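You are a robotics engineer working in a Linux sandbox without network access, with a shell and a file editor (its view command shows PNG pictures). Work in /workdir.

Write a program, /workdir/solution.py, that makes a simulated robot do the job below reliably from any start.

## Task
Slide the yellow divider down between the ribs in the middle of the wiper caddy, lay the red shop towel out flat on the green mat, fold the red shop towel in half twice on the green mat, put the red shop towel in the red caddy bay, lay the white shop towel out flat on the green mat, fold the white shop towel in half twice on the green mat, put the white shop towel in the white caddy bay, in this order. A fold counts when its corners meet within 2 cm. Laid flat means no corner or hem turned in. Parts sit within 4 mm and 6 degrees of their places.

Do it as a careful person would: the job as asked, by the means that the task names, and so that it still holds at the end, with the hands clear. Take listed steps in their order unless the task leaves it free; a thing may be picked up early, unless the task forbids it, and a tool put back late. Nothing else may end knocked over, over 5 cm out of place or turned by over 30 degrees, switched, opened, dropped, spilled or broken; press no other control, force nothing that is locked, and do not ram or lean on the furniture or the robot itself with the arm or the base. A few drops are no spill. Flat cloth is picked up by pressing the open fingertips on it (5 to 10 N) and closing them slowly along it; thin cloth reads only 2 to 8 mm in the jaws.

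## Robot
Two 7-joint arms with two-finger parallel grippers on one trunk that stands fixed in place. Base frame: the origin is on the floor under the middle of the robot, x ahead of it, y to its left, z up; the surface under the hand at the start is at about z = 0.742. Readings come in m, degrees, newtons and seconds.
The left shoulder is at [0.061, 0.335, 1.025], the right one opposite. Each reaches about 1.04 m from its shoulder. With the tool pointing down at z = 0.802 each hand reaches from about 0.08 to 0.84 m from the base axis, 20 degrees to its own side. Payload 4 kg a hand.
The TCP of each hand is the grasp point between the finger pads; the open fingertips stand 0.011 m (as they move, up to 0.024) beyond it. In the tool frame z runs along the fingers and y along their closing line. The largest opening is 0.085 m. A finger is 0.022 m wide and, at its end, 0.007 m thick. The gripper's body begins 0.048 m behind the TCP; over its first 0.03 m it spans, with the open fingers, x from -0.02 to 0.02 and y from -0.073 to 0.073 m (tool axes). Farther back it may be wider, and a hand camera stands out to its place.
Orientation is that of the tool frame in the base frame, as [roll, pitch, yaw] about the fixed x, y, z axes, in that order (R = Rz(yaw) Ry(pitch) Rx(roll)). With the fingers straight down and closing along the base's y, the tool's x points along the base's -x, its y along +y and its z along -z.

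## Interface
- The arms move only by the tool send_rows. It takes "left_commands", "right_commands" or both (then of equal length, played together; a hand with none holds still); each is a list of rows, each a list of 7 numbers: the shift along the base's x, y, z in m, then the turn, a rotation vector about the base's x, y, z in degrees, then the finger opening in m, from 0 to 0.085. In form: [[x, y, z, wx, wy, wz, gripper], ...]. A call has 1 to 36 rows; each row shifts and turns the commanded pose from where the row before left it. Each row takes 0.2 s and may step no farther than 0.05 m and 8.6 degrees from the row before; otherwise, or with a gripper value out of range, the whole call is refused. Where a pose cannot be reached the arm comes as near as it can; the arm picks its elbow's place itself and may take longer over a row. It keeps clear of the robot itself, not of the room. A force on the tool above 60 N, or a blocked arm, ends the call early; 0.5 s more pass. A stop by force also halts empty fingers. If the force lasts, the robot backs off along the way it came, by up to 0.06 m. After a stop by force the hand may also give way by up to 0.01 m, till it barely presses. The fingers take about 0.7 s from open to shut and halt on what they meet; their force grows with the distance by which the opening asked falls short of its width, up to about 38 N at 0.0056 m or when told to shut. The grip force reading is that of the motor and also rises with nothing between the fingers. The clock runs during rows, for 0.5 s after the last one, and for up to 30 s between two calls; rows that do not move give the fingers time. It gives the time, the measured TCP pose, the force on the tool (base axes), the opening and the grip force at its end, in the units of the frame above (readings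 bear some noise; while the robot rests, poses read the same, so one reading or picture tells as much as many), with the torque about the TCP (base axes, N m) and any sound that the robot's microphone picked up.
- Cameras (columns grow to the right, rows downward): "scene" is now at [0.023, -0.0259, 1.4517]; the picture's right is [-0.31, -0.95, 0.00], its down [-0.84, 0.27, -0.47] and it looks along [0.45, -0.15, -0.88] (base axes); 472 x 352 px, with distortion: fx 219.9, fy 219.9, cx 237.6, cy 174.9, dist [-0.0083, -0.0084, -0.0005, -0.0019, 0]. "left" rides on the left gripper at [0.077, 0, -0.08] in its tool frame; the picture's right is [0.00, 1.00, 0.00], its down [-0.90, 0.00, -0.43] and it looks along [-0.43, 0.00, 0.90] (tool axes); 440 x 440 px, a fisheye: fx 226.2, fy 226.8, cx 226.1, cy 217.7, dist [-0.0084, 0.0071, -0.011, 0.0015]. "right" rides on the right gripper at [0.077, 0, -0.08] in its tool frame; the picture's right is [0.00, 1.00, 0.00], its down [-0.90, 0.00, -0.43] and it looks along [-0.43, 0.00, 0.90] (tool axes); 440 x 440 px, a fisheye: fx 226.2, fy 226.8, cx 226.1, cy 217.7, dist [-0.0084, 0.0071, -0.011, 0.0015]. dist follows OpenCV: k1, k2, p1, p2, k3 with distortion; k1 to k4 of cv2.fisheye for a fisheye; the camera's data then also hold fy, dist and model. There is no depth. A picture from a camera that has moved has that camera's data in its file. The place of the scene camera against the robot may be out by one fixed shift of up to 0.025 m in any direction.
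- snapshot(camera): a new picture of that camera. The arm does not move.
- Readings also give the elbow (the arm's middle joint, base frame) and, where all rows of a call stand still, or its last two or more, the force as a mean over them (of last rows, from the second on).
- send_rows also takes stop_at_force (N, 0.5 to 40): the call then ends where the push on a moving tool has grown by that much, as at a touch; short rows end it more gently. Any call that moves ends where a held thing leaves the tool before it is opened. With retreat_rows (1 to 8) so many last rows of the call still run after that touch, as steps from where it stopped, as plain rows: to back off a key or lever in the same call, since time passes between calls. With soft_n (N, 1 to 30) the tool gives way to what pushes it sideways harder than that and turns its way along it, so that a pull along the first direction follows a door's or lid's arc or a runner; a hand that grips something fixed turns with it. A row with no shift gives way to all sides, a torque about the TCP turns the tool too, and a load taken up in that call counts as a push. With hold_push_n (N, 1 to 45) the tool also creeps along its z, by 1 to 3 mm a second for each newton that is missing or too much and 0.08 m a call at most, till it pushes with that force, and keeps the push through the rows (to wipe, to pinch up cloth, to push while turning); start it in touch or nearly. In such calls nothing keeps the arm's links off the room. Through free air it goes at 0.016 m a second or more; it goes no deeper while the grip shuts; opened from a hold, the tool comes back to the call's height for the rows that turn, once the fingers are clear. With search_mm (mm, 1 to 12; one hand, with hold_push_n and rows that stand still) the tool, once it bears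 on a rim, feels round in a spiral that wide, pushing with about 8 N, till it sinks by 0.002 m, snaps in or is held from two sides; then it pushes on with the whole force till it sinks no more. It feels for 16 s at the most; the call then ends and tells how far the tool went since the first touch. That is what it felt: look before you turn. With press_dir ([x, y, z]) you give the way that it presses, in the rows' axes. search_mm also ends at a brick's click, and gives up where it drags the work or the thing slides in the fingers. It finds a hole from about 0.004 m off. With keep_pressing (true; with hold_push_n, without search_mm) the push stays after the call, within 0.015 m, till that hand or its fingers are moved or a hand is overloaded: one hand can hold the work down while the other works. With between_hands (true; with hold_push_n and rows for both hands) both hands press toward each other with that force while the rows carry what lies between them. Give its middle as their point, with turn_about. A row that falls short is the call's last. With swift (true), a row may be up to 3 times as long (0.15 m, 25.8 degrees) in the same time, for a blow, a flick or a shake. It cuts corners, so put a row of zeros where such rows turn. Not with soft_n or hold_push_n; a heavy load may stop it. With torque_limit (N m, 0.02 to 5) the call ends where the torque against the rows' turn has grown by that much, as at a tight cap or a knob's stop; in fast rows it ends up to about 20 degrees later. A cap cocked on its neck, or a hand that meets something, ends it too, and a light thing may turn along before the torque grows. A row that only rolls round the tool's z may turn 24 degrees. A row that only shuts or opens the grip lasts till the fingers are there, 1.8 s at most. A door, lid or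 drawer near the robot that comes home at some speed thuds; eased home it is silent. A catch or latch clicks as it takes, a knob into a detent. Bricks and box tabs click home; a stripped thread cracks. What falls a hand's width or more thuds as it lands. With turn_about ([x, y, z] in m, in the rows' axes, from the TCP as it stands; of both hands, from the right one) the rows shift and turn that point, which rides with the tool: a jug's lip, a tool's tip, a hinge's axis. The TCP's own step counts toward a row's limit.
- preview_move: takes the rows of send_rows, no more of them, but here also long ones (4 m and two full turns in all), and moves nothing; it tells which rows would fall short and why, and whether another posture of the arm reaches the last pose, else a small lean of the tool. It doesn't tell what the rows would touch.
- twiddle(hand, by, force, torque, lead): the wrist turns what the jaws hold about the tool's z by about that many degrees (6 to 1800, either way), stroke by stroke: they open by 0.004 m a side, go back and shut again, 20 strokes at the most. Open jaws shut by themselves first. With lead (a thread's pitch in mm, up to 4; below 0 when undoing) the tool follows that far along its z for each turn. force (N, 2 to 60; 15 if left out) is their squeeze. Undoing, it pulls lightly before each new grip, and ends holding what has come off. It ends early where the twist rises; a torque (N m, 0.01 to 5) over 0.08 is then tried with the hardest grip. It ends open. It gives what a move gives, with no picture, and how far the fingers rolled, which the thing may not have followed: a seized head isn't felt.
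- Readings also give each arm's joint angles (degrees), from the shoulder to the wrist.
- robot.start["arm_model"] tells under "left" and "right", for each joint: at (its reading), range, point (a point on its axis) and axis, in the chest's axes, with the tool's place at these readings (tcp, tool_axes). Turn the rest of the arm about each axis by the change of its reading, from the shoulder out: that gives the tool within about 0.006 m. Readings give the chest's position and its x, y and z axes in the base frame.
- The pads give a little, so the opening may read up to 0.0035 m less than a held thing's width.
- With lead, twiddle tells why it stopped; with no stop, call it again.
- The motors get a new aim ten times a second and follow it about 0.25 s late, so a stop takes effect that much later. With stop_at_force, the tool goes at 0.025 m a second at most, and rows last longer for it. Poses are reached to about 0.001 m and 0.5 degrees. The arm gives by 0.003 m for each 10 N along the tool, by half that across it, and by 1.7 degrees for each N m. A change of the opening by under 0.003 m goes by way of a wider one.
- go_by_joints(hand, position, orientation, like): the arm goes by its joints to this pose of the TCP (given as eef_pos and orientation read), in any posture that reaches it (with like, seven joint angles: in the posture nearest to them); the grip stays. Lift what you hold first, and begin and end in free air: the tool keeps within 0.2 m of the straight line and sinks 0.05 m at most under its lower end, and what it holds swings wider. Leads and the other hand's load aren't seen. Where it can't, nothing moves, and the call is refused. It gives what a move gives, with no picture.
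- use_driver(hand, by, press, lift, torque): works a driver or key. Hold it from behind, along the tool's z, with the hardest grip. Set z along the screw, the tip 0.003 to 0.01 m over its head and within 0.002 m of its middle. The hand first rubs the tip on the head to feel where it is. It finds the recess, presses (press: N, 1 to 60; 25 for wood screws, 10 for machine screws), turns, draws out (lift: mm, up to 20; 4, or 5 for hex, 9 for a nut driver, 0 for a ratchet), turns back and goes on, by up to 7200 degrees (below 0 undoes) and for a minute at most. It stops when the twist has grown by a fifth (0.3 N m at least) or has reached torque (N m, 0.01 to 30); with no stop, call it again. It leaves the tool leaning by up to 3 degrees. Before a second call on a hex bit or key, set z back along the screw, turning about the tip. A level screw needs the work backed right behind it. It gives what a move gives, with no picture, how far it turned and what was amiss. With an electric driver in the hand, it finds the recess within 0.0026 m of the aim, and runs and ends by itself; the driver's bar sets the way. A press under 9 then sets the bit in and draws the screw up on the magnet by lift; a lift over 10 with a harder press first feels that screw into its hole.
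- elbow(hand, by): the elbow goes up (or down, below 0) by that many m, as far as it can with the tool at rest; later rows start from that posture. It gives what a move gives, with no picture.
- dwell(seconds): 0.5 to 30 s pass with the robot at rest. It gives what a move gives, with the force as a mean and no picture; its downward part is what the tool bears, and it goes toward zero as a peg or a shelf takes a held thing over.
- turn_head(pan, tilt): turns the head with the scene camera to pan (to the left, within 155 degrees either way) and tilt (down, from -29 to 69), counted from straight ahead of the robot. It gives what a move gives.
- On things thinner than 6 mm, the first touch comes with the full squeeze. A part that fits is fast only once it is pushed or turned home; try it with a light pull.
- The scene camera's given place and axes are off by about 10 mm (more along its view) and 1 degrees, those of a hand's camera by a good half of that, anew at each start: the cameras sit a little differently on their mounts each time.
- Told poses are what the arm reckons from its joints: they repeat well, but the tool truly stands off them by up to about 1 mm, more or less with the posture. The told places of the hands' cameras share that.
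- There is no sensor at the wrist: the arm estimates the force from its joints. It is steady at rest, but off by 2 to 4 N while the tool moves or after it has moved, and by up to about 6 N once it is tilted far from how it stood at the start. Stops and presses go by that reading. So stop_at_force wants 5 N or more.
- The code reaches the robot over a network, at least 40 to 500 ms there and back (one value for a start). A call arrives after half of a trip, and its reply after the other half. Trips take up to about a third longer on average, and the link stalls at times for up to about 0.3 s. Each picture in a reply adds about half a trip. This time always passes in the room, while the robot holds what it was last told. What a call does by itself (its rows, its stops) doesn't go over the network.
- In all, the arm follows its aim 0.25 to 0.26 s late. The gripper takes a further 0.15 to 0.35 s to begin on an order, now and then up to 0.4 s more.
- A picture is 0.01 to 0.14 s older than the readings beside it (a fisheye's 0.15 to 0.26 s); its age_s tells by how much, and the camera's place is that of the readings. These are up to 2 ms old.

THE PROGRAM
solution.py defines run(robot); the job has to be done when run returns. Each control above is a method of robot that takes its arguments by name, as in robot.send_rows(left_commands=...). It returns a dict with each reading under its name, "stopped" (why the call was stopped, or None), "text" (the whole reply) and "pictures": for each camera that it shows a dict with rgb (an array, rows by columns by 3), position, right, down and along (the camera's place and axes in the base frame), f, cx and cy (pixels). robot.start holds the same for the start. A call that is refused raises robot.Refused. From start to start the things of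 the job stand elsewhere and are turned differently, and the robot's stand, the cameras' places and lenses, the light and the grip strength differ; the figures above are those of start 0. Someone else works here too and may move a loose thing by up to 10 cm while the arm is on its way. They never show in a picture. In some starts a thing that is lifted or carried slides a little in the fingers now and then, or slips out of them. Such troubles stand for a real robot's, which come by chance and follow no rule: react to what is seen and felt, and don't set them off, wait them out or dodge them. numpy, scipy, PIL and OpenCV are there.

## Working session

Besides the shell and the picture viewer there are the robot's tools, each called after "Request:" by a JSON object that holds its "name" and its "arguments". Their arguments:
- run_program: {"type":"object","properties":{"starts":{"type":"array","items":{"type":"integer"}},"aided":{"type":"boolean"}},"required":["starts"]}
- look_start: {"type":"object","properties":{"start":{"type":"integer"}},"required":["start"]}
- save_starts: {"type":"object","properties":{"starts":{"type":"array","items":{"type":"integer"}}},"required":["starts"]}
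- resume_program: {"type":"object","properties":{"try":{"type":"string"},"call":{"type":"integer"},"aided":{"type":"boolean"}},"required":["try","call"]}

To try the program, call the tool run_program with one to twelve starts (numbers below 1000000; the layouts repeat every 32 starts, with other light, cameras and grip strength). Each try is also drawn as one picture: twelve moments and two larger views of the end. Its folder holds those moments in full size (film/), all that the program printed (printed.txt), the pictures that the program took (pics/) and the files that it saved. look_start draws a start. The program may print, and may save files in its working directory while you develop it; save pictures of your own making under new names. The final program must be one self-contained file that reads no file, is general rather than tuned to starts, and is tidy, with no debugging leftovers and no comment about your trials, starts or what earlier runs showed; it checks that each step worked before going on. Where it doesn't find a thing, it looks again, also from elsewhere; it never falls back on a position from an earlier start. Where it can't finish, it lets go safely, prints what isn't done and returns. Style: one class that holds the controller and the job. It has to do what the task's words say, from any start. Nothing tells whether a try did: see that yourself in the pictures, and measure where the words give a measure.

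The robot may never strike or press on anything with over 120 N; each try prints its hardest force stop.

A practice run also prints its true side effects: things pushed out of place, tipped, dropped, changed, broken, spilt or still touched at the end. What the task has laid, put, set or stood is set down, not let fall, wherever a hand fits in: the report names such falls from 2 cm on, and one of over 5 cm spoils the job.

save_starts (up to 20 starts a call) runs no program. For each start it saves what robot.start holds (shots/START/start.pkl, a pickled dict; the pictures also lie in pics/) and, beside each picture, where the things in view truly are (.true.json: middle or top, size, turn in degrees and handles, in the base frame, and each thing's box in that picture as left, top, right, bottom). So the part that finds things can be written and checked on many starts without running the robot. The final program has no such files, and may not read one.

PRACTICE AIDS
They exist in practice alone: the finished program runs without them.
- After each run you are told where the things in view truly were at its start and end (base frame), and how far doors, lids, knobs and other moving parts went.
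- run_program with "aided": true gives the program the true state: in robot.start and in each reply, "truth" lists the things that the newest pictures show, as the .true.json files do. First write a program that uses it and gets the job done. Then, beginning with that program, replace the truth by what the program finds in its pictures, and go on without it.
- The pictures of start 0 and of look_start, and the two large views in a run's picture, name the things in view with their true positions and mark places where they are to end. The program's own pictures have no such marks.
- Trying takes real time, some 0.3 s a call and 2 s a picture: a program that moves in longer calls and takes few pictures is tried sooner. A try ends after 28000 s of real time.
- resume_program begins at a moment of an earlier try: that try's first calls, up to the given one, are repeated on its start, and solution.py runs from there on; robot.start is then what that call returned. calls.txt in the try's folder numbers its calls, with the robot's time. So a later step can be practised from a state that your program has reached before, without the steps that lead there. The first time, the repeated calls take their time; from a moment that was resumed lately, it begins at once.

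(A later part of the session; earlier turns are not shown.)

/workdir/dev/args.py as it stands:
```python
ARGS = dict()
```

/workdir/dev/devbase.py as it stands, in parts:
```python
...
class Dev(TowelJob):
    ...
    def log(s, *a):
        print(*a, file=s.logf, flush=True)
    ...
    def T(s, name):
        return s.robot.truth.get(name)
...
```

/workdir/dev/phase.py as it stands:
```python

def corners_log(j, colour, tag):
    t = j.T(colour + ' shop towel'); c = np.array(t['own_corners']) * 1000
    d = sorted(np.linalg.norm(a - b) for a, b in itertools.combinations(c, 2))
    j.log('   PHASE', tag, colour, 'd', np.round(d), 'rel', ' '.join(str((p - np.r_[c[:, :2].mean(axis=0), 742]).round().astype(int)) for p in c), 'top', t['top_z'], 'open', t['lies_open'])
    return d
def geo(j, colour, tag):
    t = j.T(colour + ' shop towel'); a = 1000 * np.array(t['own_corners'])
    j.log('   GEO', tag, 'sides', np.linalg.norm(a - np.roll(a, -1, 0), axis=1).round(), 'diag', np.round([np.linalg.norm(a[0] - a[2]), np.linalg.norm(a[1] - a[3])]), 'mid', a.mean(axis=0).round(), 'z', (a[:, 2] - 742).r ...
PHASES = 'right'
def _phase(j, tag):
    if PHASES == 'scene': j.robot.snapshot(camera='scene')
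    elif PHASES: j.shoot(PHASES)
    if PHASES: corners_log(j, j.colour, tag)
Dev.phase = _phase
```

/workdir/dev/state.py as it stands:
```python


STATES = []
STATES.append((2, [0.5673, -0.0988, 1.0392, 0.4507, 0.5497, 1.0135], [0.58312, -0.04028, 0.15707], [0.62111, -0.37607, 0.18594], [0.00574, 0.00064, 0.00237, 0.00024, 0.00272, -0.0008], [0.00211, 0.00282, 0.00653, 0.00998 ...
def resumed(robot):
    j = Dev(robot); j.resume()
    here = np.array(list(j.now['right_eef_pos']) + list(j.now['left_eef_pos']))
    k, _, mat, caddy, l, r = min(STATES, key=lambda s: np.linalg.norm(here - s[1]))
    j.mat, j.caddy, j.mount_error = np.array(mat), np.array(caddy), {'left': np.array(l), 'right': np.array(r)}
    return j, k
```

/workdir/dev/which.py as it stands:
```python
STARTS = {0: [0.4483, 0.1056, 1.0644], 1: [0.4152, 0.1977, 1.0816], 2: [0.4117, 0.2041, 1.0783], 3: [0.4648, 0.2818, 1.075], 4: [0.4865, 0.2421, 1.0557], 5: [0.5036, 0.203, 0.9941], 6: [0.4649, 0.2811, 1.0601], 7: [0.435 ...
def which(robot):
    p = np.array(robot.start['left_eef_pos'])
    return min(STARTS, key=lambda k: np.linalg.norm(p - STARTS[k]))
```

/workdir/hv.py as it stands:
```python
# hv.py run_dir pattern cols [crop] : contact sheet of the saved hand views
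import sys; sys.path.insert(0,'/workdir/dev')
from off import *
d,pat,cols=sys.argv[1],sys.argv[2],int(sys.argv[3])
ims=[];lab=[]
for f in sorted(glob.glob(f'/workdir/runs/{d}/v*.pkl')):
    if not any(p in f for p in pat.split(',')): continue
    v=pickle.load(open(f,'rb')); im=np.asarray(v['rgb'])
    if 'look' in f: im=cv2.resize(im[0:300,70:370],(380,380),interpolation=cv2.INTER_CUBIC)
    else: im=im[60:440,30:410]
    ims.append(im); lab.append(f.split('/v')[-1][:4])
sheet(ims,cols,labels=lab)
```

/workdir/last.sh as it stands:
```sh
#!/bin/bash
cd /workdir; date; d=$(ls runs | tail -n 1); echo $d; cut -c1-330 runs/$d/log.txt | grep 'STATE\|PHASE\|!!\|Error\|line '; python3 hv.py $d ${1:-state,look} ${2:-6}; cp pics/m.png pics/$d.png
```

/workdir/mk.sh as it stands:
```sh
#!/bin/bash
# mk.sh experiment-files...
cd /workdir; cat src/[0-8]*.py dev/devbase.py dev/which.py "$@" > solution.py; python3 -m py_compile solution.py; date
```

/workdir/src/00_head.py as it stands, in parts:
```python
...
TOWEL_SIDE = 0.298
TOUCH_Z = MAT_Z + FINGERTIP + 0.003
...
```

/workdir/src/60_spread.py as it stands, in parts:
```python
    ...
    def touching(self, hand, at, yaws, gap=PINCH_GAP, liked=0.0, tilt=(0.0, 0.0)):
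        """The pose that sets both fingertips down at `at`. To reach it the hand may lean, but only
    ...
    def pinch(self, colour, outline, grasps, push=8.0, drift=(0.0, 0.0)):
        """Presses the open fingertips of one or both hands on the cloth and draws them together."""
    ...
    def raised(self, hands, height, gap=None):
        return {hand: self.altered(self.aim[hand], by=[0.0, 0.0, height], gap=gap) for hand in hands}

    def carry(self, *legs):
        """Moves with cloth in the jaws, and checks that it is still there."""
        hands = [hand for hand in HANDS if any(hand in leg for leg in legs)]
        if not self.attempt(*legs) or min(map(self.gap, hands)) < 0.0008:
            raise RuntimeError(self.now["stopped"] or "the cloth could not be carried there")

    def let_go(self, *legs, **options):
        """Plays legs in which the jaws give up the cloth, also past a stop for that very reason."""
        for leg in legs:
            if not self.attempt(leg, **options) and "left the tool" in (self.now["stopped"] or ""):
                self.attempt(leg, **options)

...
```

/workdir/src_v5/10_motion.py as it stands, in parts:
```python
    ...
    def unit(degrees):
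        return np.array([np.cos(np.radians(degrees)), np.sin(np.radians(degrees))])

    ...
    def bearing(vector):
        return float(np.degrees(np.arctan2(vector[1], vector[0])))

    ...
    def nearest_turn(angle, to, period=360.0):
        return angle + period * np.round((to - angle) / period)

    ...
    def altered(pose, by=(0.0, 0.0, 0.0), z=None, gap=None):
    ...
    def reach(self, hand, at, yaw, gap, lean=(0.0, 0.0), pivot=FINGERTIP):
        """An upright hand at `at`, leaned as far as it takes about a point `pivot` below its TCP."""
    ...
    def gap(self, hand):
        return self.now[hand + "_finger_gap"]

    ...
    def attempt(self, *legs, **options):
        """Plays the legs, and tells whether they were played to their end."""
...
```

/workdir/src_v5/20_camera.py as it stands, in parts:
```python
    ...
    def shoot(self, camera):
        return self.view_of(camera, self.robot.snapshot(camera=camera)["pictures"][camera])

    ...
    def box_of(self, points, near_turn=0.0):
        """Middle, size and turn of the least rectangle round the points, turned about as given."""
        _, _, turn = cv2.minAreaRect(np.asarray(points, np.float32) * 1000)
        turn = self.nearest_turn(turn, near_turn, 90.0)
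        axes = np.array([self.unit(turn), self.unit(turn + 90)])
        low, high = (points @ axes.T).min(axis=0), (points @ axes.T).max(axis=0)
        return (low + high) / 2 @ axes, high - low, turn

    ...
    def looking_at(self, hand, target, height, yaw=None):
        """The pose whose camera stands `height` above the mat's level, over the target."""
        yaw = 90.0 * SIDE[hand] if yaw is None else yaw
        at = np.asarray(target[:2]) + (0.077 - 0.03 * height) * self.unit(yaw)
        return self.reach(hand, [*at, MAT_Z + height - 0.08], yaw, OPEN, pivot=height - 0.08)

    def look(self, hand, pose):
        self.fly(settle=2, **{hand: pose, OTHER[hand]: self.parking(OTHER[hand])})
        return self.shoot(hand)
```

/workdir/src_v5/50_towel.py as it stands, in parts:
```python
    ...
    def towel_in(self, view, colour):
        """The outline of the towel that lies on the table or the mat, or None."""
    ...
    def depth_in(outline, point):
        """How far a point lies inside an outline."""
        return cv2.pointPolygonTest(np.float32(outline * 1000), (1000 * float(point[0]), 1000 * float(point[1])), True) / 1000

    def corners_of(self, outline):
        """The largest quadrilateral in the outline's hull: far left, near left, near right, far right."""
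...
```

```bash
cd /workdir; for d in runs/03[3-9]* runs/04[0-6]*; do echo "== $d $(grep -c . $d/log.txt)"; grep -h 'STATE\|PHASE\|!!\|Error' $d/log.txt | cut -c1-260 | head -14; done | head -150
```

```text
== runs/033_start2 49
  STATE before 0.045 6 0.013 0.005 long [ 147. -148. -148.  148.] across [73. 63. 62. 70.] len01 296 len32 296 gaps 45.2 44.8
  STATE closed long [ 134. -139. -133.  128.] across [76. 64. 64. 73.] len01 273 len32 261 gaps 8.8 9.5
  STATE before 0.045 10 0.013 0.005 long [ 146. -148. -146.  144.] across [71. 63. 62. 69.] len01 295 len32 290 gaps 45.2 45.5
  STATE closed long [ 132. -139. -134.  127.] across [76. 64. 66. 74.] len01 270 len32 261 gaps 8.8 9.5
  STATE before 0.045 14 0.013 0.005 long [ 142. -150. -146.  141.] across [73. 61. 62. 70.] len01 292 len32 287 gaps 45.2 44.5
  STATE closed long [ 124. -142. -134.  124.] across [78. 63. 66. 73.] len01 266 len32 258 gaps 9.5 11.5
[23] t=321.4 let_go<run | l2 [0.6058, 0.0098, 0.7688] F=[0.7, -0.6, -2.5] gap=44.5 g=0.0 j7=-83 | r2 [0.5443, -0.0931, 0.7692] F=[-0.1, -1.5, -3.4] gap=45.2 g=0.1 j7=-129 !! stopped in row 2 (right hand): the held thing left the tool; the commanded pose is now
  STATE before 0.045 10 0.005 0.005 long [ 135. -152. -145.  139.] across [74. 61. 64. 66.] len01 288 len32 284 gaps 44.5 45.2
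  STATE closed long [ 114. -147. -133.  119.] across [82. 52. 66. 72.] len01 262 len32 252 gaps 8.8 9.2
[33] t=335.4 run<<module> | l3 [0.5998, -0.0023, 0.7816] F=[0.8, -0.9, -2.7] gap=44.8 g=0.0 j7=-84 | r3 [0.5446, -0.0932, 0.779] F=[-3.2, 1.4, -2.1] gap=44.8 g=0.1 j7=-129 !! left hand out of reach, approached as far as the arm can: row 1 (row 1: the arm would
    raise RuntimeError(self.now["stopped"] or "a pose was out of reach")
RuntimeError: a pose was out of reach
== runs/034_start2 34
  STATE pinched head [ 119. -120. -117.  119.] out [  9. -11. -10.   6.] z [-2. -2. -2. -0.] max 240 sp 116 gaps 2.0 2.9
  STATE 40 head [ 108. -117. -110.  107.] out [ 10. -14.  -7.   7.] z [-37. -37. -37. -35.] max 226 sp 119 gaps 2.0 2.9
  STATE 90 head [ 66. -77. -73.  66.] out [ 10. -14.  -7.   6.] z [-86. -86. -86. -85.] max 145 sp 119 gaps 2.0 2.9
  STATE 150 head [ 10.  -4. -13.  21.] out [  7. -22.  -7.   2.] z [-121. -130. -118. -114.] max 38 sp 119 gaps 2.0 2.9
  STATE hanging head [  6.  -4. -11.  14.] out [  7. -22.  -7.  -0.] z [-121. -130. -117. -116.] max 32 sp 121 gaps 2.0 2.9
  STATE laid head [-117. -127. -117.  -92.] out [  7. -21.  -4.   6.] z [-9. -9. -9. -9.] max 44 sp 121 gaps 2.0 2.9
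  STATE released head [-145. -156. -146. -121.] out [  7. -21.  -5.   6.] z [-45. -45. -45. -45.] max 44 sp 123 gaps 21.2 21.2
   PHASE F2 red d [12. 19. 24. 27. 30. 44.] rel [ 3 10  1] [ 14 -18   1] [ 4 -2  1] [-21   9   1] top 0.765 open 0.28
== runs/035_start2 39
STATE {'gap': 0.058, 'push': 11.0, 'insets': (0.022, 0.018), 'shift': (-0.003, -0.003), 'stages': (0.04, 0.025, 0.012), 'splay': 6.0}
  STATE down head [ 154. -143. -143.  153.] out [13. 12. 10.  9.] z [-3. -3. -2. -1.] max 297 b 58.2 sp 101 gaps 59.2 58.9
  STATE gap 0.04 head [ 145. -135. -133.  144.] out [15. 15. 13.  9.] z [-3. -3. -2. -1.] max 280 b 56.8 sp 98 gaps 38.9 38.3
  STATE gap 0.025 head [ 137. -127. -125.  136.] out [15. 16. 14. 10.] z [-3. -3. -2. -1.] max 264 b 57.1 sp 98 gaps 23.6 24.5
  STATE gap 0.012 head [ 135. -124. -121.  134.] out [18. 13. 12. 11.] z [-3. -3. -2. -1.] max 259 b 57.6 sp 98 gaps 12.8 11.5
  STATE pinched head [ 134. -126. -120.  132.] out [22. 10. 11. 16.] z [-3. -3. -2. -2.] max 260 b 58.1 sp 98 gaps 10.1 2.3
  STATE 30 head [ 126. -121. -116.  125.] out [26.  5.  5. 20.] z [-28. -28. -27. -27.] max 248 b 58.7 sp 100 gaps 10.1 2.3
  STATE hanging head [ 17. -20. -12.  12.] out [ 11. -19.  10.  13.] z [-142. -142. -121. -135.] max 48 b 88.1 sp 105 gaps 10.1 2.3
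  STATE half head [-71. -96. -80. -69.] out [  9. -17.   8.  13.] z [-89. -84. -87. -89.] max 41 b 89.5 sp 105 gaps 10.1 2.3
  STATE laid head [-113. -136. -120. -111.] out [  7. -19.   5.  11.] z [-10.  -0.  -7. -10.] max 40 b 89.9 sp 104 gaps 10.1 2.3
   PHASE F2 red d [ 4.  6. 10. 32. 37. 41.] rel [-7  6  1] [ 17 -20  10] [-1  5  3] [-9 10  1] top 0.771 open 0.27
== runs/036_start2 74
STATE closed gap 10.4 g 24
  STATE lifted 0.058 0.006 11 0.013 long [ 122. -131. -102.  109.] across [ 93.  86. 100. 105.] inner 253 outer 210 gap 10.1 g 23
  STATE restored long [ 141. -152. -134.  148.] across [81. 72. 94. 80.] inner 293 outer 281 gap 85.1 g 0
STATE closed gap 10.1 g 31
  STATE lifted 0.058 0.004 11 0.013 long [ 117. -138. -100.  117.] across [ 94.  84. 114. 103.] inner 255 outer 217 gap 9.5 g 28
  STATE restored long [ 136. -153. -124.  145.] across [ 84.  73. 105.  87.] inner 289 outer 268 gap 85.1 g 0
STATE closed gap 2.9 g 18
  STATE lifted 0.058 0.0 11 0.013 long [ 108. -115.  -87.   90.] across [ 99.  94. 117. 115.] inner 222 outer 178 gap 2.9 g 18
  STATE restored long [ 148. -121. -109.  142.] across [ 83.  92. 109. 100.] inner 269 outer 252 gap 84.8 g 0
STATE closed gap 2.3 g 17
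  STATE lifted 0.058 0.0 11 0.003 long [126. -98. -86. 106.] across [ 97. 104. 120. 120.] inner 224 outer 192 gap 2.3 g 16
  STATE restored long [ 142. -125. -118.  143.] across [ 87.  91. 106. 103.] inner 267 outer 261 gap 85.1 g 0
STATE closed gap 5.9 g 5
  STATE lifted 0.075 0.0 11 0.013 long [102. -70. -58.  87.] across [106. 109. 121. 124.] inner 173 outer 144 gap 2.3 g 42
== runs/037_start2 27
STATE {'gap': 0.056, 'push': 11.0, 'insets': (0.013, 0.018), 'shift': (0.002, 0.0), 'plain': True}
  STATE down head [ 148. -148. -148.  149.] out [ 3. -4. -7.  2.] z [-2. -2. -1. -0.] max 297 b 58.8 sp 117 gaps 57.2 57.2
STATE closed 0.0023 32.2 0.0056 5.4
  STATE pinched head [ 124. -129. -119.  119.] out [ 13. -12.  -8.  12.] z [-2. -2. -2. -1.] max 254 b 58.9 sp 114 gaps 2.3 5.6
  STATE hanging head [  9. -18. -18.  14.] out [ 16. -18.  -6.  15.] z [-133. -136. -117. -119.] max 48 b 90.3 sp 121 gaps 2.0 2.0
  STATE half head [-78. -81. -67. -42.] out [ 12. -20.  -7.  20.] z [-91. -89. -90. -91.] max 56 b 89.8 sp 122 gaps 2.0 2.0
  STATE laid head [-122. -126. -114.  -84.] out [ 12. -20.  -7.  21.] z [-11.  -7. -10. -11.] max 59 b 89.9 sp 122 gaps 2.0 2.3
   PHASE F2 red d [21. 21. 34. 38. 39. 59.] rel [10 11  1] [ 16 -22   4] [ 1 -8  2] [-27  19   1] top 0.773 open 0.28
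== runs/038_start2 43
STATE {'margin': 0.009, 'gap': 0.056, 'push': 8.0, 'insets': (-0.003, 0.018), 'plain': True}
   PHASE F1 red d [ 11.  26. 285. 296. 297. 308.] rel [-133   78    1] [117 -82   1] [127 -87   1] [-110   91    2] top 0.777 open 0.51
  STATE down head [ 160. -137. -148.  149.] out [-40. -19. -17. -16.] z [-1. -1. -1. -0.] max 309 b 53.4 sp 144 gaps 56.9 56.9
STATE closed 0.0013 41.8 0.0032 41.6
  STATE pinched head [ 153. -134. -124.  119.] out [-59. -25.  -6. -11.] z [-2. -2. -2. -1.] max 289 b 52.9 sp 140 gaps 1.3 3.2
  STATE hanging head [ 40. -32. -26.  -3.] out [-75. -93. -22. -16.] z [-142. -142. -131. -121.] max 85 b 90.1 sp 146 gaps 1.3 2.3
  STATE half head [ -56. -113.  -82.  -46.] out [-75. -74. -23. -12.] z [-90. -90. -90. -90.] max 91 b 89.5 sp 148 gaps 1.3 2.3
  STATE laid head [-102. -144. -123.  -91.] out [-75. -77. -27. -12.] z [-9. -8. -9. -9.] max 83 b 89.9 sp 148 gaps 1.3 2.3
   PHASE F2 red d [37. 43. 51. 54. 64. 82.] rel [-15 -28   1] [ 28 -28   1] [10 20  1] [-24  35   1] top 0.774 open 0.3
== runs/039_start2 23
  STATE down long [ 146. -151. -149.  146.] across [78. 66. 62. 76.] tips [(np.float64(-2.4), np.float64(71.7)), (np.float64(-0.4), np.float64(-45.0))] rot [array([239.8,   0. ,   0.2]), array([-300.1,   -0.3,   -0.5])] gaps 57.2 57.2 [-2.8  2.1 10.7] [-0.3 -0
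  STATE gap 0.04 long [ 136. -146. -143.  136.] across [80. 64. 63. 76.] tips [(np.float64(-3.7), np.float64(71.5)), (np.float64(-1.8), np.float64(-44.9))] rot [array([239.7,  -0.4,   0.1]), array([-300.1,   -0.5,   -0.4])] gaps 38.9 39.6 [-1.2 -1.  10.1] [ 0.
  STATE gap 0.025 long [ 129. -139. -136.  128.] across [82. 64. 63. 78.] tips [(np.float64(-3.5), np.float64(71.1)), (np.float64(-0.8), np.float64(-44.5))] rot [array([239.6,  -0.3,   0.4]), array([-300. ,   -0.2,   -0.4])] gaps 23.9 24.5 [-2.   0.8 11.5] [-1
  STATE gap 0.012 long [ 123. -136. -128.  122.] across [83. 64. 62. 78.] tips [(np.float64(-4.5), np.float64(71.2)), (np.float64(-1.7), np.float64(-45.0))] rot [array([239.7,  -0.5,   0.3]), array([-300.5,   -0.4,   -0.2])] gaps 11.2 12.4 [-1.8  0.2 11.6] [ 1
  STATE gap 0.0 long [ 122. -136. -122.  115.] across [81. 57. 58. 80.] tips [(np.float64(-5.3), np.float64(70.9)), (np.float64(-1.0), np.float64(-45.8))] rot [array([239.6,  -0.5,   0.3]), array([-300.2,   -0.2,   -0.5])] gaps 2.3 2.0 [-1.  -1.4  9.7] [ 0.1 -
== runs/040_start2 30
STATE {}
STATE along 58.425243045485566 59.36535000318892 [0.1454 0.292  0.1433 0.2943]
  STATE pinched head [  -7. -261. -258.   -6.] out [  1. -15. -10.   2.] z [1. 1. 1. 2.] max 255 tip [-203.  -26.    4.] gaps 3.6 2.0
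  STATE top head [  -4. -143. -168.   -3.] out [  0. -30. -14.   1.] z [ 1. 24. 54.  2.] max 173 tip [-124.  -18.   78.] gaps 3.6 2.0
  STATE laid head [  0. -98. -86.   2.] out [ -1. -18. -15.   0.] z [ 1. 13. 12.  2.] max 103 tip [-40. -14.  15.] gaps 3.6 2.0
  STATE opened head [   0. -102.  -93.    2.] out [ -1. -21. -17.   0.] z [ 1. 13. 10.  2.] max 107 tip [-40. -14.  22.] gaps 30.4 30.4
  STATE drawn head [   0. -102.  -93.    2.] out [ -1. -21. -17.   0.] z [ 1. 13. 10.  2.] max 107 tip [-10. -14.  27.] gaps 30.4 30.4
[18] t=320.9 let_go<classic | l5 [0.4566, 0.0865, 0.811] F=[0.6, -1.1, -3.0] gap=30.4 g=0.1 j7=-82 | r5 [0.4025, -0.0096, 0.8078] F=[0.4, 0.4, -1.6] gap=30.4 g=0.0 j7=-125 !! right hand out of reach, approached as far as the arm can: row 3 (row 3: the arm woul
  STATE out head [   0. -102.  -93.    2.] out [ -1. -21. -17.   0.] z [ 1. 13. 10.  2.] max 107 tip [  9. -14.  50.] gaps 30.4 30.4
   PHASE F2 red d [  2.  10.  95.  97. 105. 107.] rel [-37  32   1] [ 41 -37  13] [ 35 -29  10] [-38  34   2] top 0.774 open 0.22
== runs/041_start2 28
STATE {}
STATE along 58.425243045485566 59.36535000318892 [0.1454 0.292  0.1433 0.2943]
  STATE pinched head [ -13. -289. -294.  -13.] out [ -1. -23. -24.  -0.] z [1. 1. 1. 2.] max 282 tip [-260.  -79.    2.] gaps 2.3
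  STATE top head [ -13. -207. -191.  -13.] out [ -1. -33. -16.  -0.] z [ 1. 62. 83.  2.] max 206 tip [-158.  -77.   79.] gaps 2.3
  STATE laid head [-13. -40. -15. -13.] out [ -1. -10.  -5.  -0.] z [1. 8. 8. 3.] max 29 tip [-40. -71.  15.] gaps 2.3
  STATE opened head [-13. -30. -13. -13.] out [ -1. -10.  -4.  -0.] z [1. 8. 4. 3.] max 21 tip [-39. -71.  25.] gaps 40.3
  STATE drawn head [-13. -30. -13. -13.] out [-1. -9. -4.  1.] z [1. 8. 3. 3.] max 20 tip [ -9. -71.  29.] gaps 40.3
  STATE out head [-13. -30. -13. -13.] out [-1. -9. -4.  1.] z [1. 8. 3. 3.] max 20 tip [ 10. -70.  67.] gaps 40.3
   PHASE F2 red d [ 3.  3.  5. 18. 20. 20.] rel [-3  4  1] [  8 -11   8] [-4  2  3] [-1  6  3] top 0.77 open 0.26
== runs/042_start2 18
   PHASE F1 red d [  1.   4. 297. 298. 298. 299.] rel [ -2 150   1] [   0 -150    1] [   1 -148    1] [  2 148   1] top 0.758 open 0.51
STATE [[0.618, 0.1102], [0.4847, 0.1043], [0.4784, -0.1735], [0.6174, -0.1814]]
== runs/043_start2 26
STATE {'aside': 0.045}
STATE way 89.8856925666151 [0.1333 0.2804 0.1391 0.2912]
  STATE pinched head [  -1. -289. -263.   -3.] out [-1. -7. -7.  5.] z [ 1.  7. 34.  1.] max 288 tip [-258.  -42.    6.] gap 3.2
  STATE top head [  -1. -291. -163.   -3.] out [ -1.  -3. -10.   5.] z [  1.   7. 110.   1.] max 290 tip [-160.  -45.   82.] gap 1.6
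  STATE laid head [  -1. -231.  -29.   -3.] out [ -1.  27. -16.   5.] z [ 1.  2. 48.  1.] max 232 tip [-40. -45.  15.] gap 1.6
  STATE opened head [  -1. -231.  -14.   -3.] out [ -1.  27. -10.   5.] z [ 1.  2. 15.  1.] max 232 tip [-39. -45.  25.] gap 40.3
  STATE out head [  -1. -231.  -11.   -3.] out [ -1.  27. -12.   5.] z [ 1.  2. 12.  1.] max 232 tip [  5. -45.  68.] gap 40.3
   PHASE F2 red d [  6.  18.  22. 223. 229. 232.] rel [-6 60  1] [  22 -170    2] [-16  50  12] [ 0 58  1] top 0.775 open 0.35
== runs/044_start2 26
STATE {'aside': 0.07}
STATE way 89.8888714879467 [0.1338 0.2783 0.1393 0.2913]
  STATE pinched head [  -2. -293. -279.   -4.] out [ -3. -20. -23.   2.] z [ 1.  1. 40.  1.] max 292 tip [-260.  -66.    2.] gap 2.0
  STATE top head [  -2. -193. -166.   -4.] out [ -3. -29. -22.   2.] z [  1.  67. 122.   1.] max 205 tip [-161.  -69.   83.] gap 2.0
  STATE laid head [ -2. -62. -24.  -4.] out [ -3. -14. -27.   2.] z [ 1. 17. 55.  1.] max 64 tip [-39. -70.  15.] gap 2.0
  STATE opened head [ -2. -29.  10.  -5.] out [ -3.  -6. -19.   2.] z [ 1. 35. 18.  1.] max 44 tip [-38. -70.  24.] gap 40.0
  STATE out head [-2. -0. 13. -5.] out [ -3.  -6. -16.   3.] z [ 1. 10.  8.  1.] max 27 tip [  6. -70.  67.] gap 40.0
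   PHASE F2 red d [ 7. 10. 14. 17. 21. 27.] rel [ 2 -4  1] [ 0 -2 10] [-10  12   8] [ 8 -6  1] top 0.778 open 0.26
== runs/045_start2 26
STATE {'aside': 0.022}
STATE way 89.8904075208093 [0.1338 0.2784 0.1393 0.2913]
  STATE pinched head [  -4. -267. -265.  -12.] out [-0. -2.  7.  9.] z [ 1.  0. 30.  1.] max 263 tip [-260.  -19.    2.] gap 2.0
  STATE top head [  -4. -173. -160.  -12.] out [-0. -4.  5.  9.] z [  1.  81. 110.   1.] max 190 tip [-161.  -22.   82.] gap 2.0
  STATE laid head [ -4. -45. -29. -11.] out [-0. -4. -1.  9.] z [ 1. 27. 46.  1.] max 51 tip [-40. -22.  15.] gap 2.0
  STATE opened head [ -4. -63. -12. -11.] out [-0. -5. -4.  9.] z [ 1. 42. 40.  1.] max 72 tip [-39. -22.  25.] gap 39.6
  STATE out head [ -4. -30.  10. -11.] out [ -0.   7. -12.   9.] z [1. 4. 3. 1.] max 44 tip [  6. -22.  67.] gap 39.6
   PHASE F2 red d [11. 19. 19. 27. 30. 44.] rel [-1  5  1] [  6 -21   4] [-13  19   3] [ 8 -2  1] top 0.782 open 0.26
== runs/046_start2 24
STATE {'yaw': -180, 'dy': 0.008, 'dx': 0.012}
  STATE start head [-2.  0. 13. -5.] out [ -3.  -6. -16.   3.] z [ 1. 10.  8.  1.] max 27 tip [ -76. -150.  129.] F [ 0.5  0.2 -3.4]
  STATE y pushed head [ -3.  -9. -10.  -5.] out [ -3.  -4. -21.   3.] z [ 1. 14. 17.  1.] max 29 tip [-12.   4.   0.] F [-0.7  3.8  3.4]
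  STATE y left head [-2. -3.  3. -5.] out [ -3.  -4. -16.   3.] z [ 1. 11. 15.  1.] max 25 tip [-12.  11.  29.] F [ 0.6 -1.2 -3.8]
  STATE x pushed head [-2. -3.  9. -5.] out [ -8. -10. -19.  -8.] z [ 1. 10. 14.  2.] max 21 tip [  4. -15.   0.] F [ 2.8 -1.1  3.1]
  STATE x left head [-1. -2.  5. -5.] out [ -5.  -7. -17.  -1.] z [ 1.  7. 13.  2.] max 22 tip [ 11. -14.  28.] F [ 0.7 -0.2 -2.8]
   PHASE F2 red d [ 6.  6.  8. 14. 18. 22.] rel [2 0 1] [ 0 -1  7] [-10   6  13] [ 6 -4  2] top 0.778 open 0.26
```

```bash
cd /workdir; cat > dev/e33.py <<'EOF'
def slay(j, colour, o, hands, gap=0.045, tail=0.014, push=10.0, tilt=25.0, place=None, h2=None, aim=0.0, stroke=0.05, way=None):
    """hands: {hand: (offset from the hem, turn)}"""
    c = j.corners_of(o)
    c = max((np.roll(c, -k, axis=0) for k in range(4)), key=lambda c: (c[0] + c[1] - c[2] - c[3]) @ j.unit(way))
    if c[0][0] < c[1][0]: c = c[[1, 0, 3, 2]]
    h = j.bearing(c[0] + c[1] - c[2] - c[3]); h = j.nearest_turn(h, way)
    side = np.sign((c[1] - c[0]) @ j.unit(h + 90))
    tr = np.array(j.T(colour + ' shop towel')['own_corners'])
    order = sorted(range(4), key=lambda i: (tr[i, :2] @ j.unit(h) > tr[:, :2].mean(axis=0) @ j.unit(h), tr[i, 2]))
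    ref = [c[0], h]
    def state(tag):
        j.shoot(list(hands)[0])
        a = np.array(j.T(colour + ' shop towel')['own_corners'])[order]
        u, v = 1000 * (a[:, :2] - ref[0]) @ j.unit(ref[1]), -side * 1000 * (a[:, :2] - ref[0]) @ j.unit(ref[1] + 90)
        d = max(np.linalg.norm(p - q) for p, q in itertools.combinations(a, 2))
        j.log('  STATE', tag, 'head', u.round(), 'out', v.round(), 'z', (1000 * a[:, 2] - 742).round(), 'max %.0f' % (1000 * d), 'gaps', [round(1000 * j.gap(x), 1) for x in hands])
        return a
    grasps = {}
    for hand, (off, turn) in hands.items():
        edge = c[0] + off * side * j.unit(h + 90)
        edge = edge + j.depth_in(o, edge) * j.unit(h)
        grasps[hand] = j.touching(hand, edge - (tail + gap / 2) * j.unit(h), [h + turn], gap)
    j.pinch(colour, o, grasps, push)
    state('pinched')
    held = tail + gap - 0.003
    drop = TOWEL_SIDE - held
    h2 = h if h2 is None else h2
    ref[:] = place, h2
    def poses(u, z, lean=0.0, g=0.0):
        return {hand: j.reach(hand, [*(ref[0] + u * j.unit(h2) + off * side * j.unit(h2 + 90)), TOUCH_Z + z], h2 + turn, g, lean * j.unit(h2)) for hand, (off, turn) in hands.items()}
    def pressing(u, g):
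        return {hand: j.altered(j.touching(hand, ref[0] + u * j.unit(h2) + off * side * j.unit(h2 + 90), [h2 + turn], g), by=[0, 0, 0.003]) for hand, (off, turn) in hands.items()}
    j.carry({**j.raised(hands, 0.03), 'step': 0.015}, {**poses(0.03, drop + 0.03), 'step': 0.025}, {'rows': 3})
    state('hung')
    j.carry({**poses(0.02, drop + 0.002), 'step': 0.02}, {**poses(-0.03, drop - 0.02), 'step': 0.015}, {**poses(-0.135, drop - 0.125), 'step': 0.015}, {'rows': 2})
    a = state('landed')
    ref[0] = a[:2, :2].mean(axis=0)
    j.carry({**poses(-0.125, drop - 0.16, 0.3 * tilt), 'step': 0.012}, {**poses(-held - 0.02 + aim, 0.025, tilt), 'step': 0.012}, {**poses(-held + aim, 0.012, 0.5 * tilt), 'step': 0.008})
    j.carry(pressing(-held + aim, 0.0))
    state('laid')
    j.attempt({**pressing(-held + aim, 0.0), 'rows': 4}, {**pressing(-held + aim + stroke / 2, stroke), 'rows': 10, 'ramp': True}, {'rows': 2}, hold_push_n=7)
    state('stroked')
    j.let_go({**j.raised(hands, 0.04, stroke), 'step': 0.015})
    j.look('right', j.looking_at('right', ref[0] - 0.07 * j.unit(h2) + 0.07 * side * j.unit(h2 + 90), 0.22))
    corners_log(j, colour, 'F2')

def run(robot):
    j, k = resumed(robot)
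    j.colour = colour = 'red'
    try:
        o = j.towel_in(j.shoot('right'), colour)
        if j.box_of(o)[1][1] > 0.27 and j.box_of(o)[1][0] < 0.17 and abs(j.box_of(o)[2]) < 10:
            slay(j, colour, o, {'right': (0.06, -90)}, way=-90, place=np.array([0.62, -0.14]), **ARGS)
        else:
            slay(j, colour, o, {'left': (0.016, 270), 'right': (0.128, -270)}, way=-33, place=np.array([0.62, -0.0]), **ARGS)
    except Exception:
        j.log(traceback.format_exc())
EOF
./mk.sh dev/state.py dev/phase.py dev/e33.py dev/args.py; grep -h STATE runs/040_start2/log.txt | head -3; head -12 runs/040_start2/log.txt | cut -c1-250
```

```text
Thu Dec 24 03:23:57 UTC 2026
STATE {}
STATE along 58.425243045485566 59.36535000318892 [0.1454 0.292  0.1433 0.2943]
  STATE pinched head [  -7. -261. -258.   -6.] out [  1. -15. -10.   2.] z [1. 1. 1. 2.] max 255 tip [-203.  -26.    4.] gaps 3.6 2.0
STATE {}
[1] shoot right run
STATE along 58.425243045485566 59.36535000318892 [0.1454 0.292  0.1433 0.2943]
[2] t=290.7 fly<pinch | l32 [0.6538, -0.0405, 0.8163] F=[1.1, 0.9, -1.7] gap=45.2 g=0.0 j7=-89 | r32 [0.656, -0.1698, 0.8261] F=[0.8, 0.9, -2.3] gap=44.8 g=0.1 j7=-123
[3] shoot left still_there
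[4] t=294.4 pinch<classic | l15 [0.6608, -0.0447, 0.7671] F=[0.0, 0.4, 4.5] gap=45.5 g=1.2 j7=-88 | r15 [0.6562, -0.1694, 0.7661] F=[0.4, -0.3, -0.4] gap=44.8 g=0.0 j7=-122
[5] t=297.6 squeeze<pinch | l13 [0.6466, -0.0383, 0.7693] F=[2.7, -3.7, 11.3] gap=5.2 g=8.0 j7=-88 | r13 [0.6444, -0.1589, 0.7674] F=[2.6, 1.0, 13.6] gap=5.2 g=4.8 j7=-122
[6] t=298.5 let_go<squeeze | l2 [0.645, -0.0374, 0.7695] F=[2.1, -3.9, 6.8] gap=5.2 g=7.6 j7=-88 | r2 [0.6418, -0.1578, 0.7674] F=[2.4, 1.5, 4.7] gap=5.2 g=4.1 j7=-122
[7] t=306.0 squeeze<pinch | l4 [0.645, -0.0377, 0.7701] F=[-0.9, -1.2, -1.1] gap=3.6 g=32.0 j7=-88 | r4 [0.6419, -0.1574, 0.7684] F=[0.1, 1.0, -2.7] gap=2.9 g=4.4 j7=-122
[8] t=308.0 squeeze<pinch | r4 [0.6379, -0.1606, 0.7676] F=[2.0, 2.8, 5.2] gap=2.0 g=41.8 j7=-123
[9] shoot left state
  STATE pinched head [  -7. -261. -258.   -6.] out [  1. -15. -10.   2.] z [1. 1. 1. 2.] max 255 tip [-203.  -26.    4.] gaps 3.6 2.0
```

Request:
{"name": "resume_program", "arguments": {"try": "042_start2", "call": 113, "aided": true}}

```text
start 2: the program ran to its end; ended at 322 s after 19 calls; force stops 0; side effects: none; picture: runs/052_start2/film.png
truly, at the start (base frame, m): yellow divider middle [0.848, -0.038, 0.774], turned -89.0 degrees; red shop towel middle [0.525, 0.362, 0.754], its own corners [[0.45, 0.425, 0.747], [0.475, 0.34, 0.766], [0.622, 0.301, 0.741], [0.58, 0.447, 0.741]], 27% lying open; green mat top [0.583, -0.04, 0.742], turned -90.0 degrees; red caddy bay top [0.72, -0.375, 0.744], turned -90.0 degrees; white shop towel middle [0.758, 0.326, 0.751], its own corners [[0.697, 0.214, 0.742], [0.844, 0.247, 0.741], [0.828, 0.402, 0.74], [0.708, 0.394, 0.759]], 33% lying open; white caddy bay top [0.52, -0.375, 0.744], turned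 -90.0 degrees; wiper caddy middle [0.62, -0.375, 0.762], turned -90.0 degrees
truly, at the end (base frame, m): yellow divider middle [0.848, -0.038, 0.774], turned -89.0 degrees; red shop towel middle [0.545, -0.092, 0.751], its own corners [[0.608, -0.193, 0.743], [0.567, -0.129, 0.747], [0.59, -0.161, 0.743], [0.621, -0.14, 0.743]], 27% lying open; green mat top [0.583, -0.04, 0.742], turned -90.0 degrees; red caddy bay top [0.72, -0.375, 0.744], turned -90.0 degrees; white shop towel middle [0.758, 0.326, 0.751], its own corners [[0.701, 0.207, 0.741], [0.844, 0.247, 0.741], [0.828, 0.402, 0.74], [0.707, 0.394, 0.76]], 34% lying open; white caddy bay top [0.52, -0.375, 0.744], turned -90.0 degrees; wiper caddy middle [0.62, -0.375, 0.762], turned -90.0 degrees; divider rest middle [0.848, -0.038, 0.751], turned -89.0 degrees
```

```bash
cd /workdir; ./last.sh state,look 6
```

```text
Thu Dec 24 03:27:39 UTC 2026
052_start2
  STATE pinched head [-282. -275.   -6.    1.] out [ -5.   3.  -2. -11.] z [1. 1. 1. 1.] max 283 gaps [8.8]
  STATE hung head [46. 26. 37. 47.] out [-16.  -7.  -1.  -5.] z [ 15.  27. 255. 275.] max 260 gaps [8.8]
  STATE landed head [  42.    0. -122. -116.] out [-21. -10.  -2.  -7.] z [  1.   1. 106. 124.] max 201 gaps [8.8]
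  STATE laid head [ 23. -20. -40. -23.] out [  6.  10. -36. -22.] z [1. 1. 3. 3.] max 75 gaps [8.8]
  STATE stroked head [ 22. -21. -39. -11.] out [ 10.  12. -35. -21.] z [1. 1. 3. 1.] max 75 gaps [50.8]
   PHASE F2 red d [37. 37. 40. 55. 55. 76.] rel [ 12 -37   1] [-30  27   5] [-6 -5  1] [24 16  1] top 0.776 open 0.27
```

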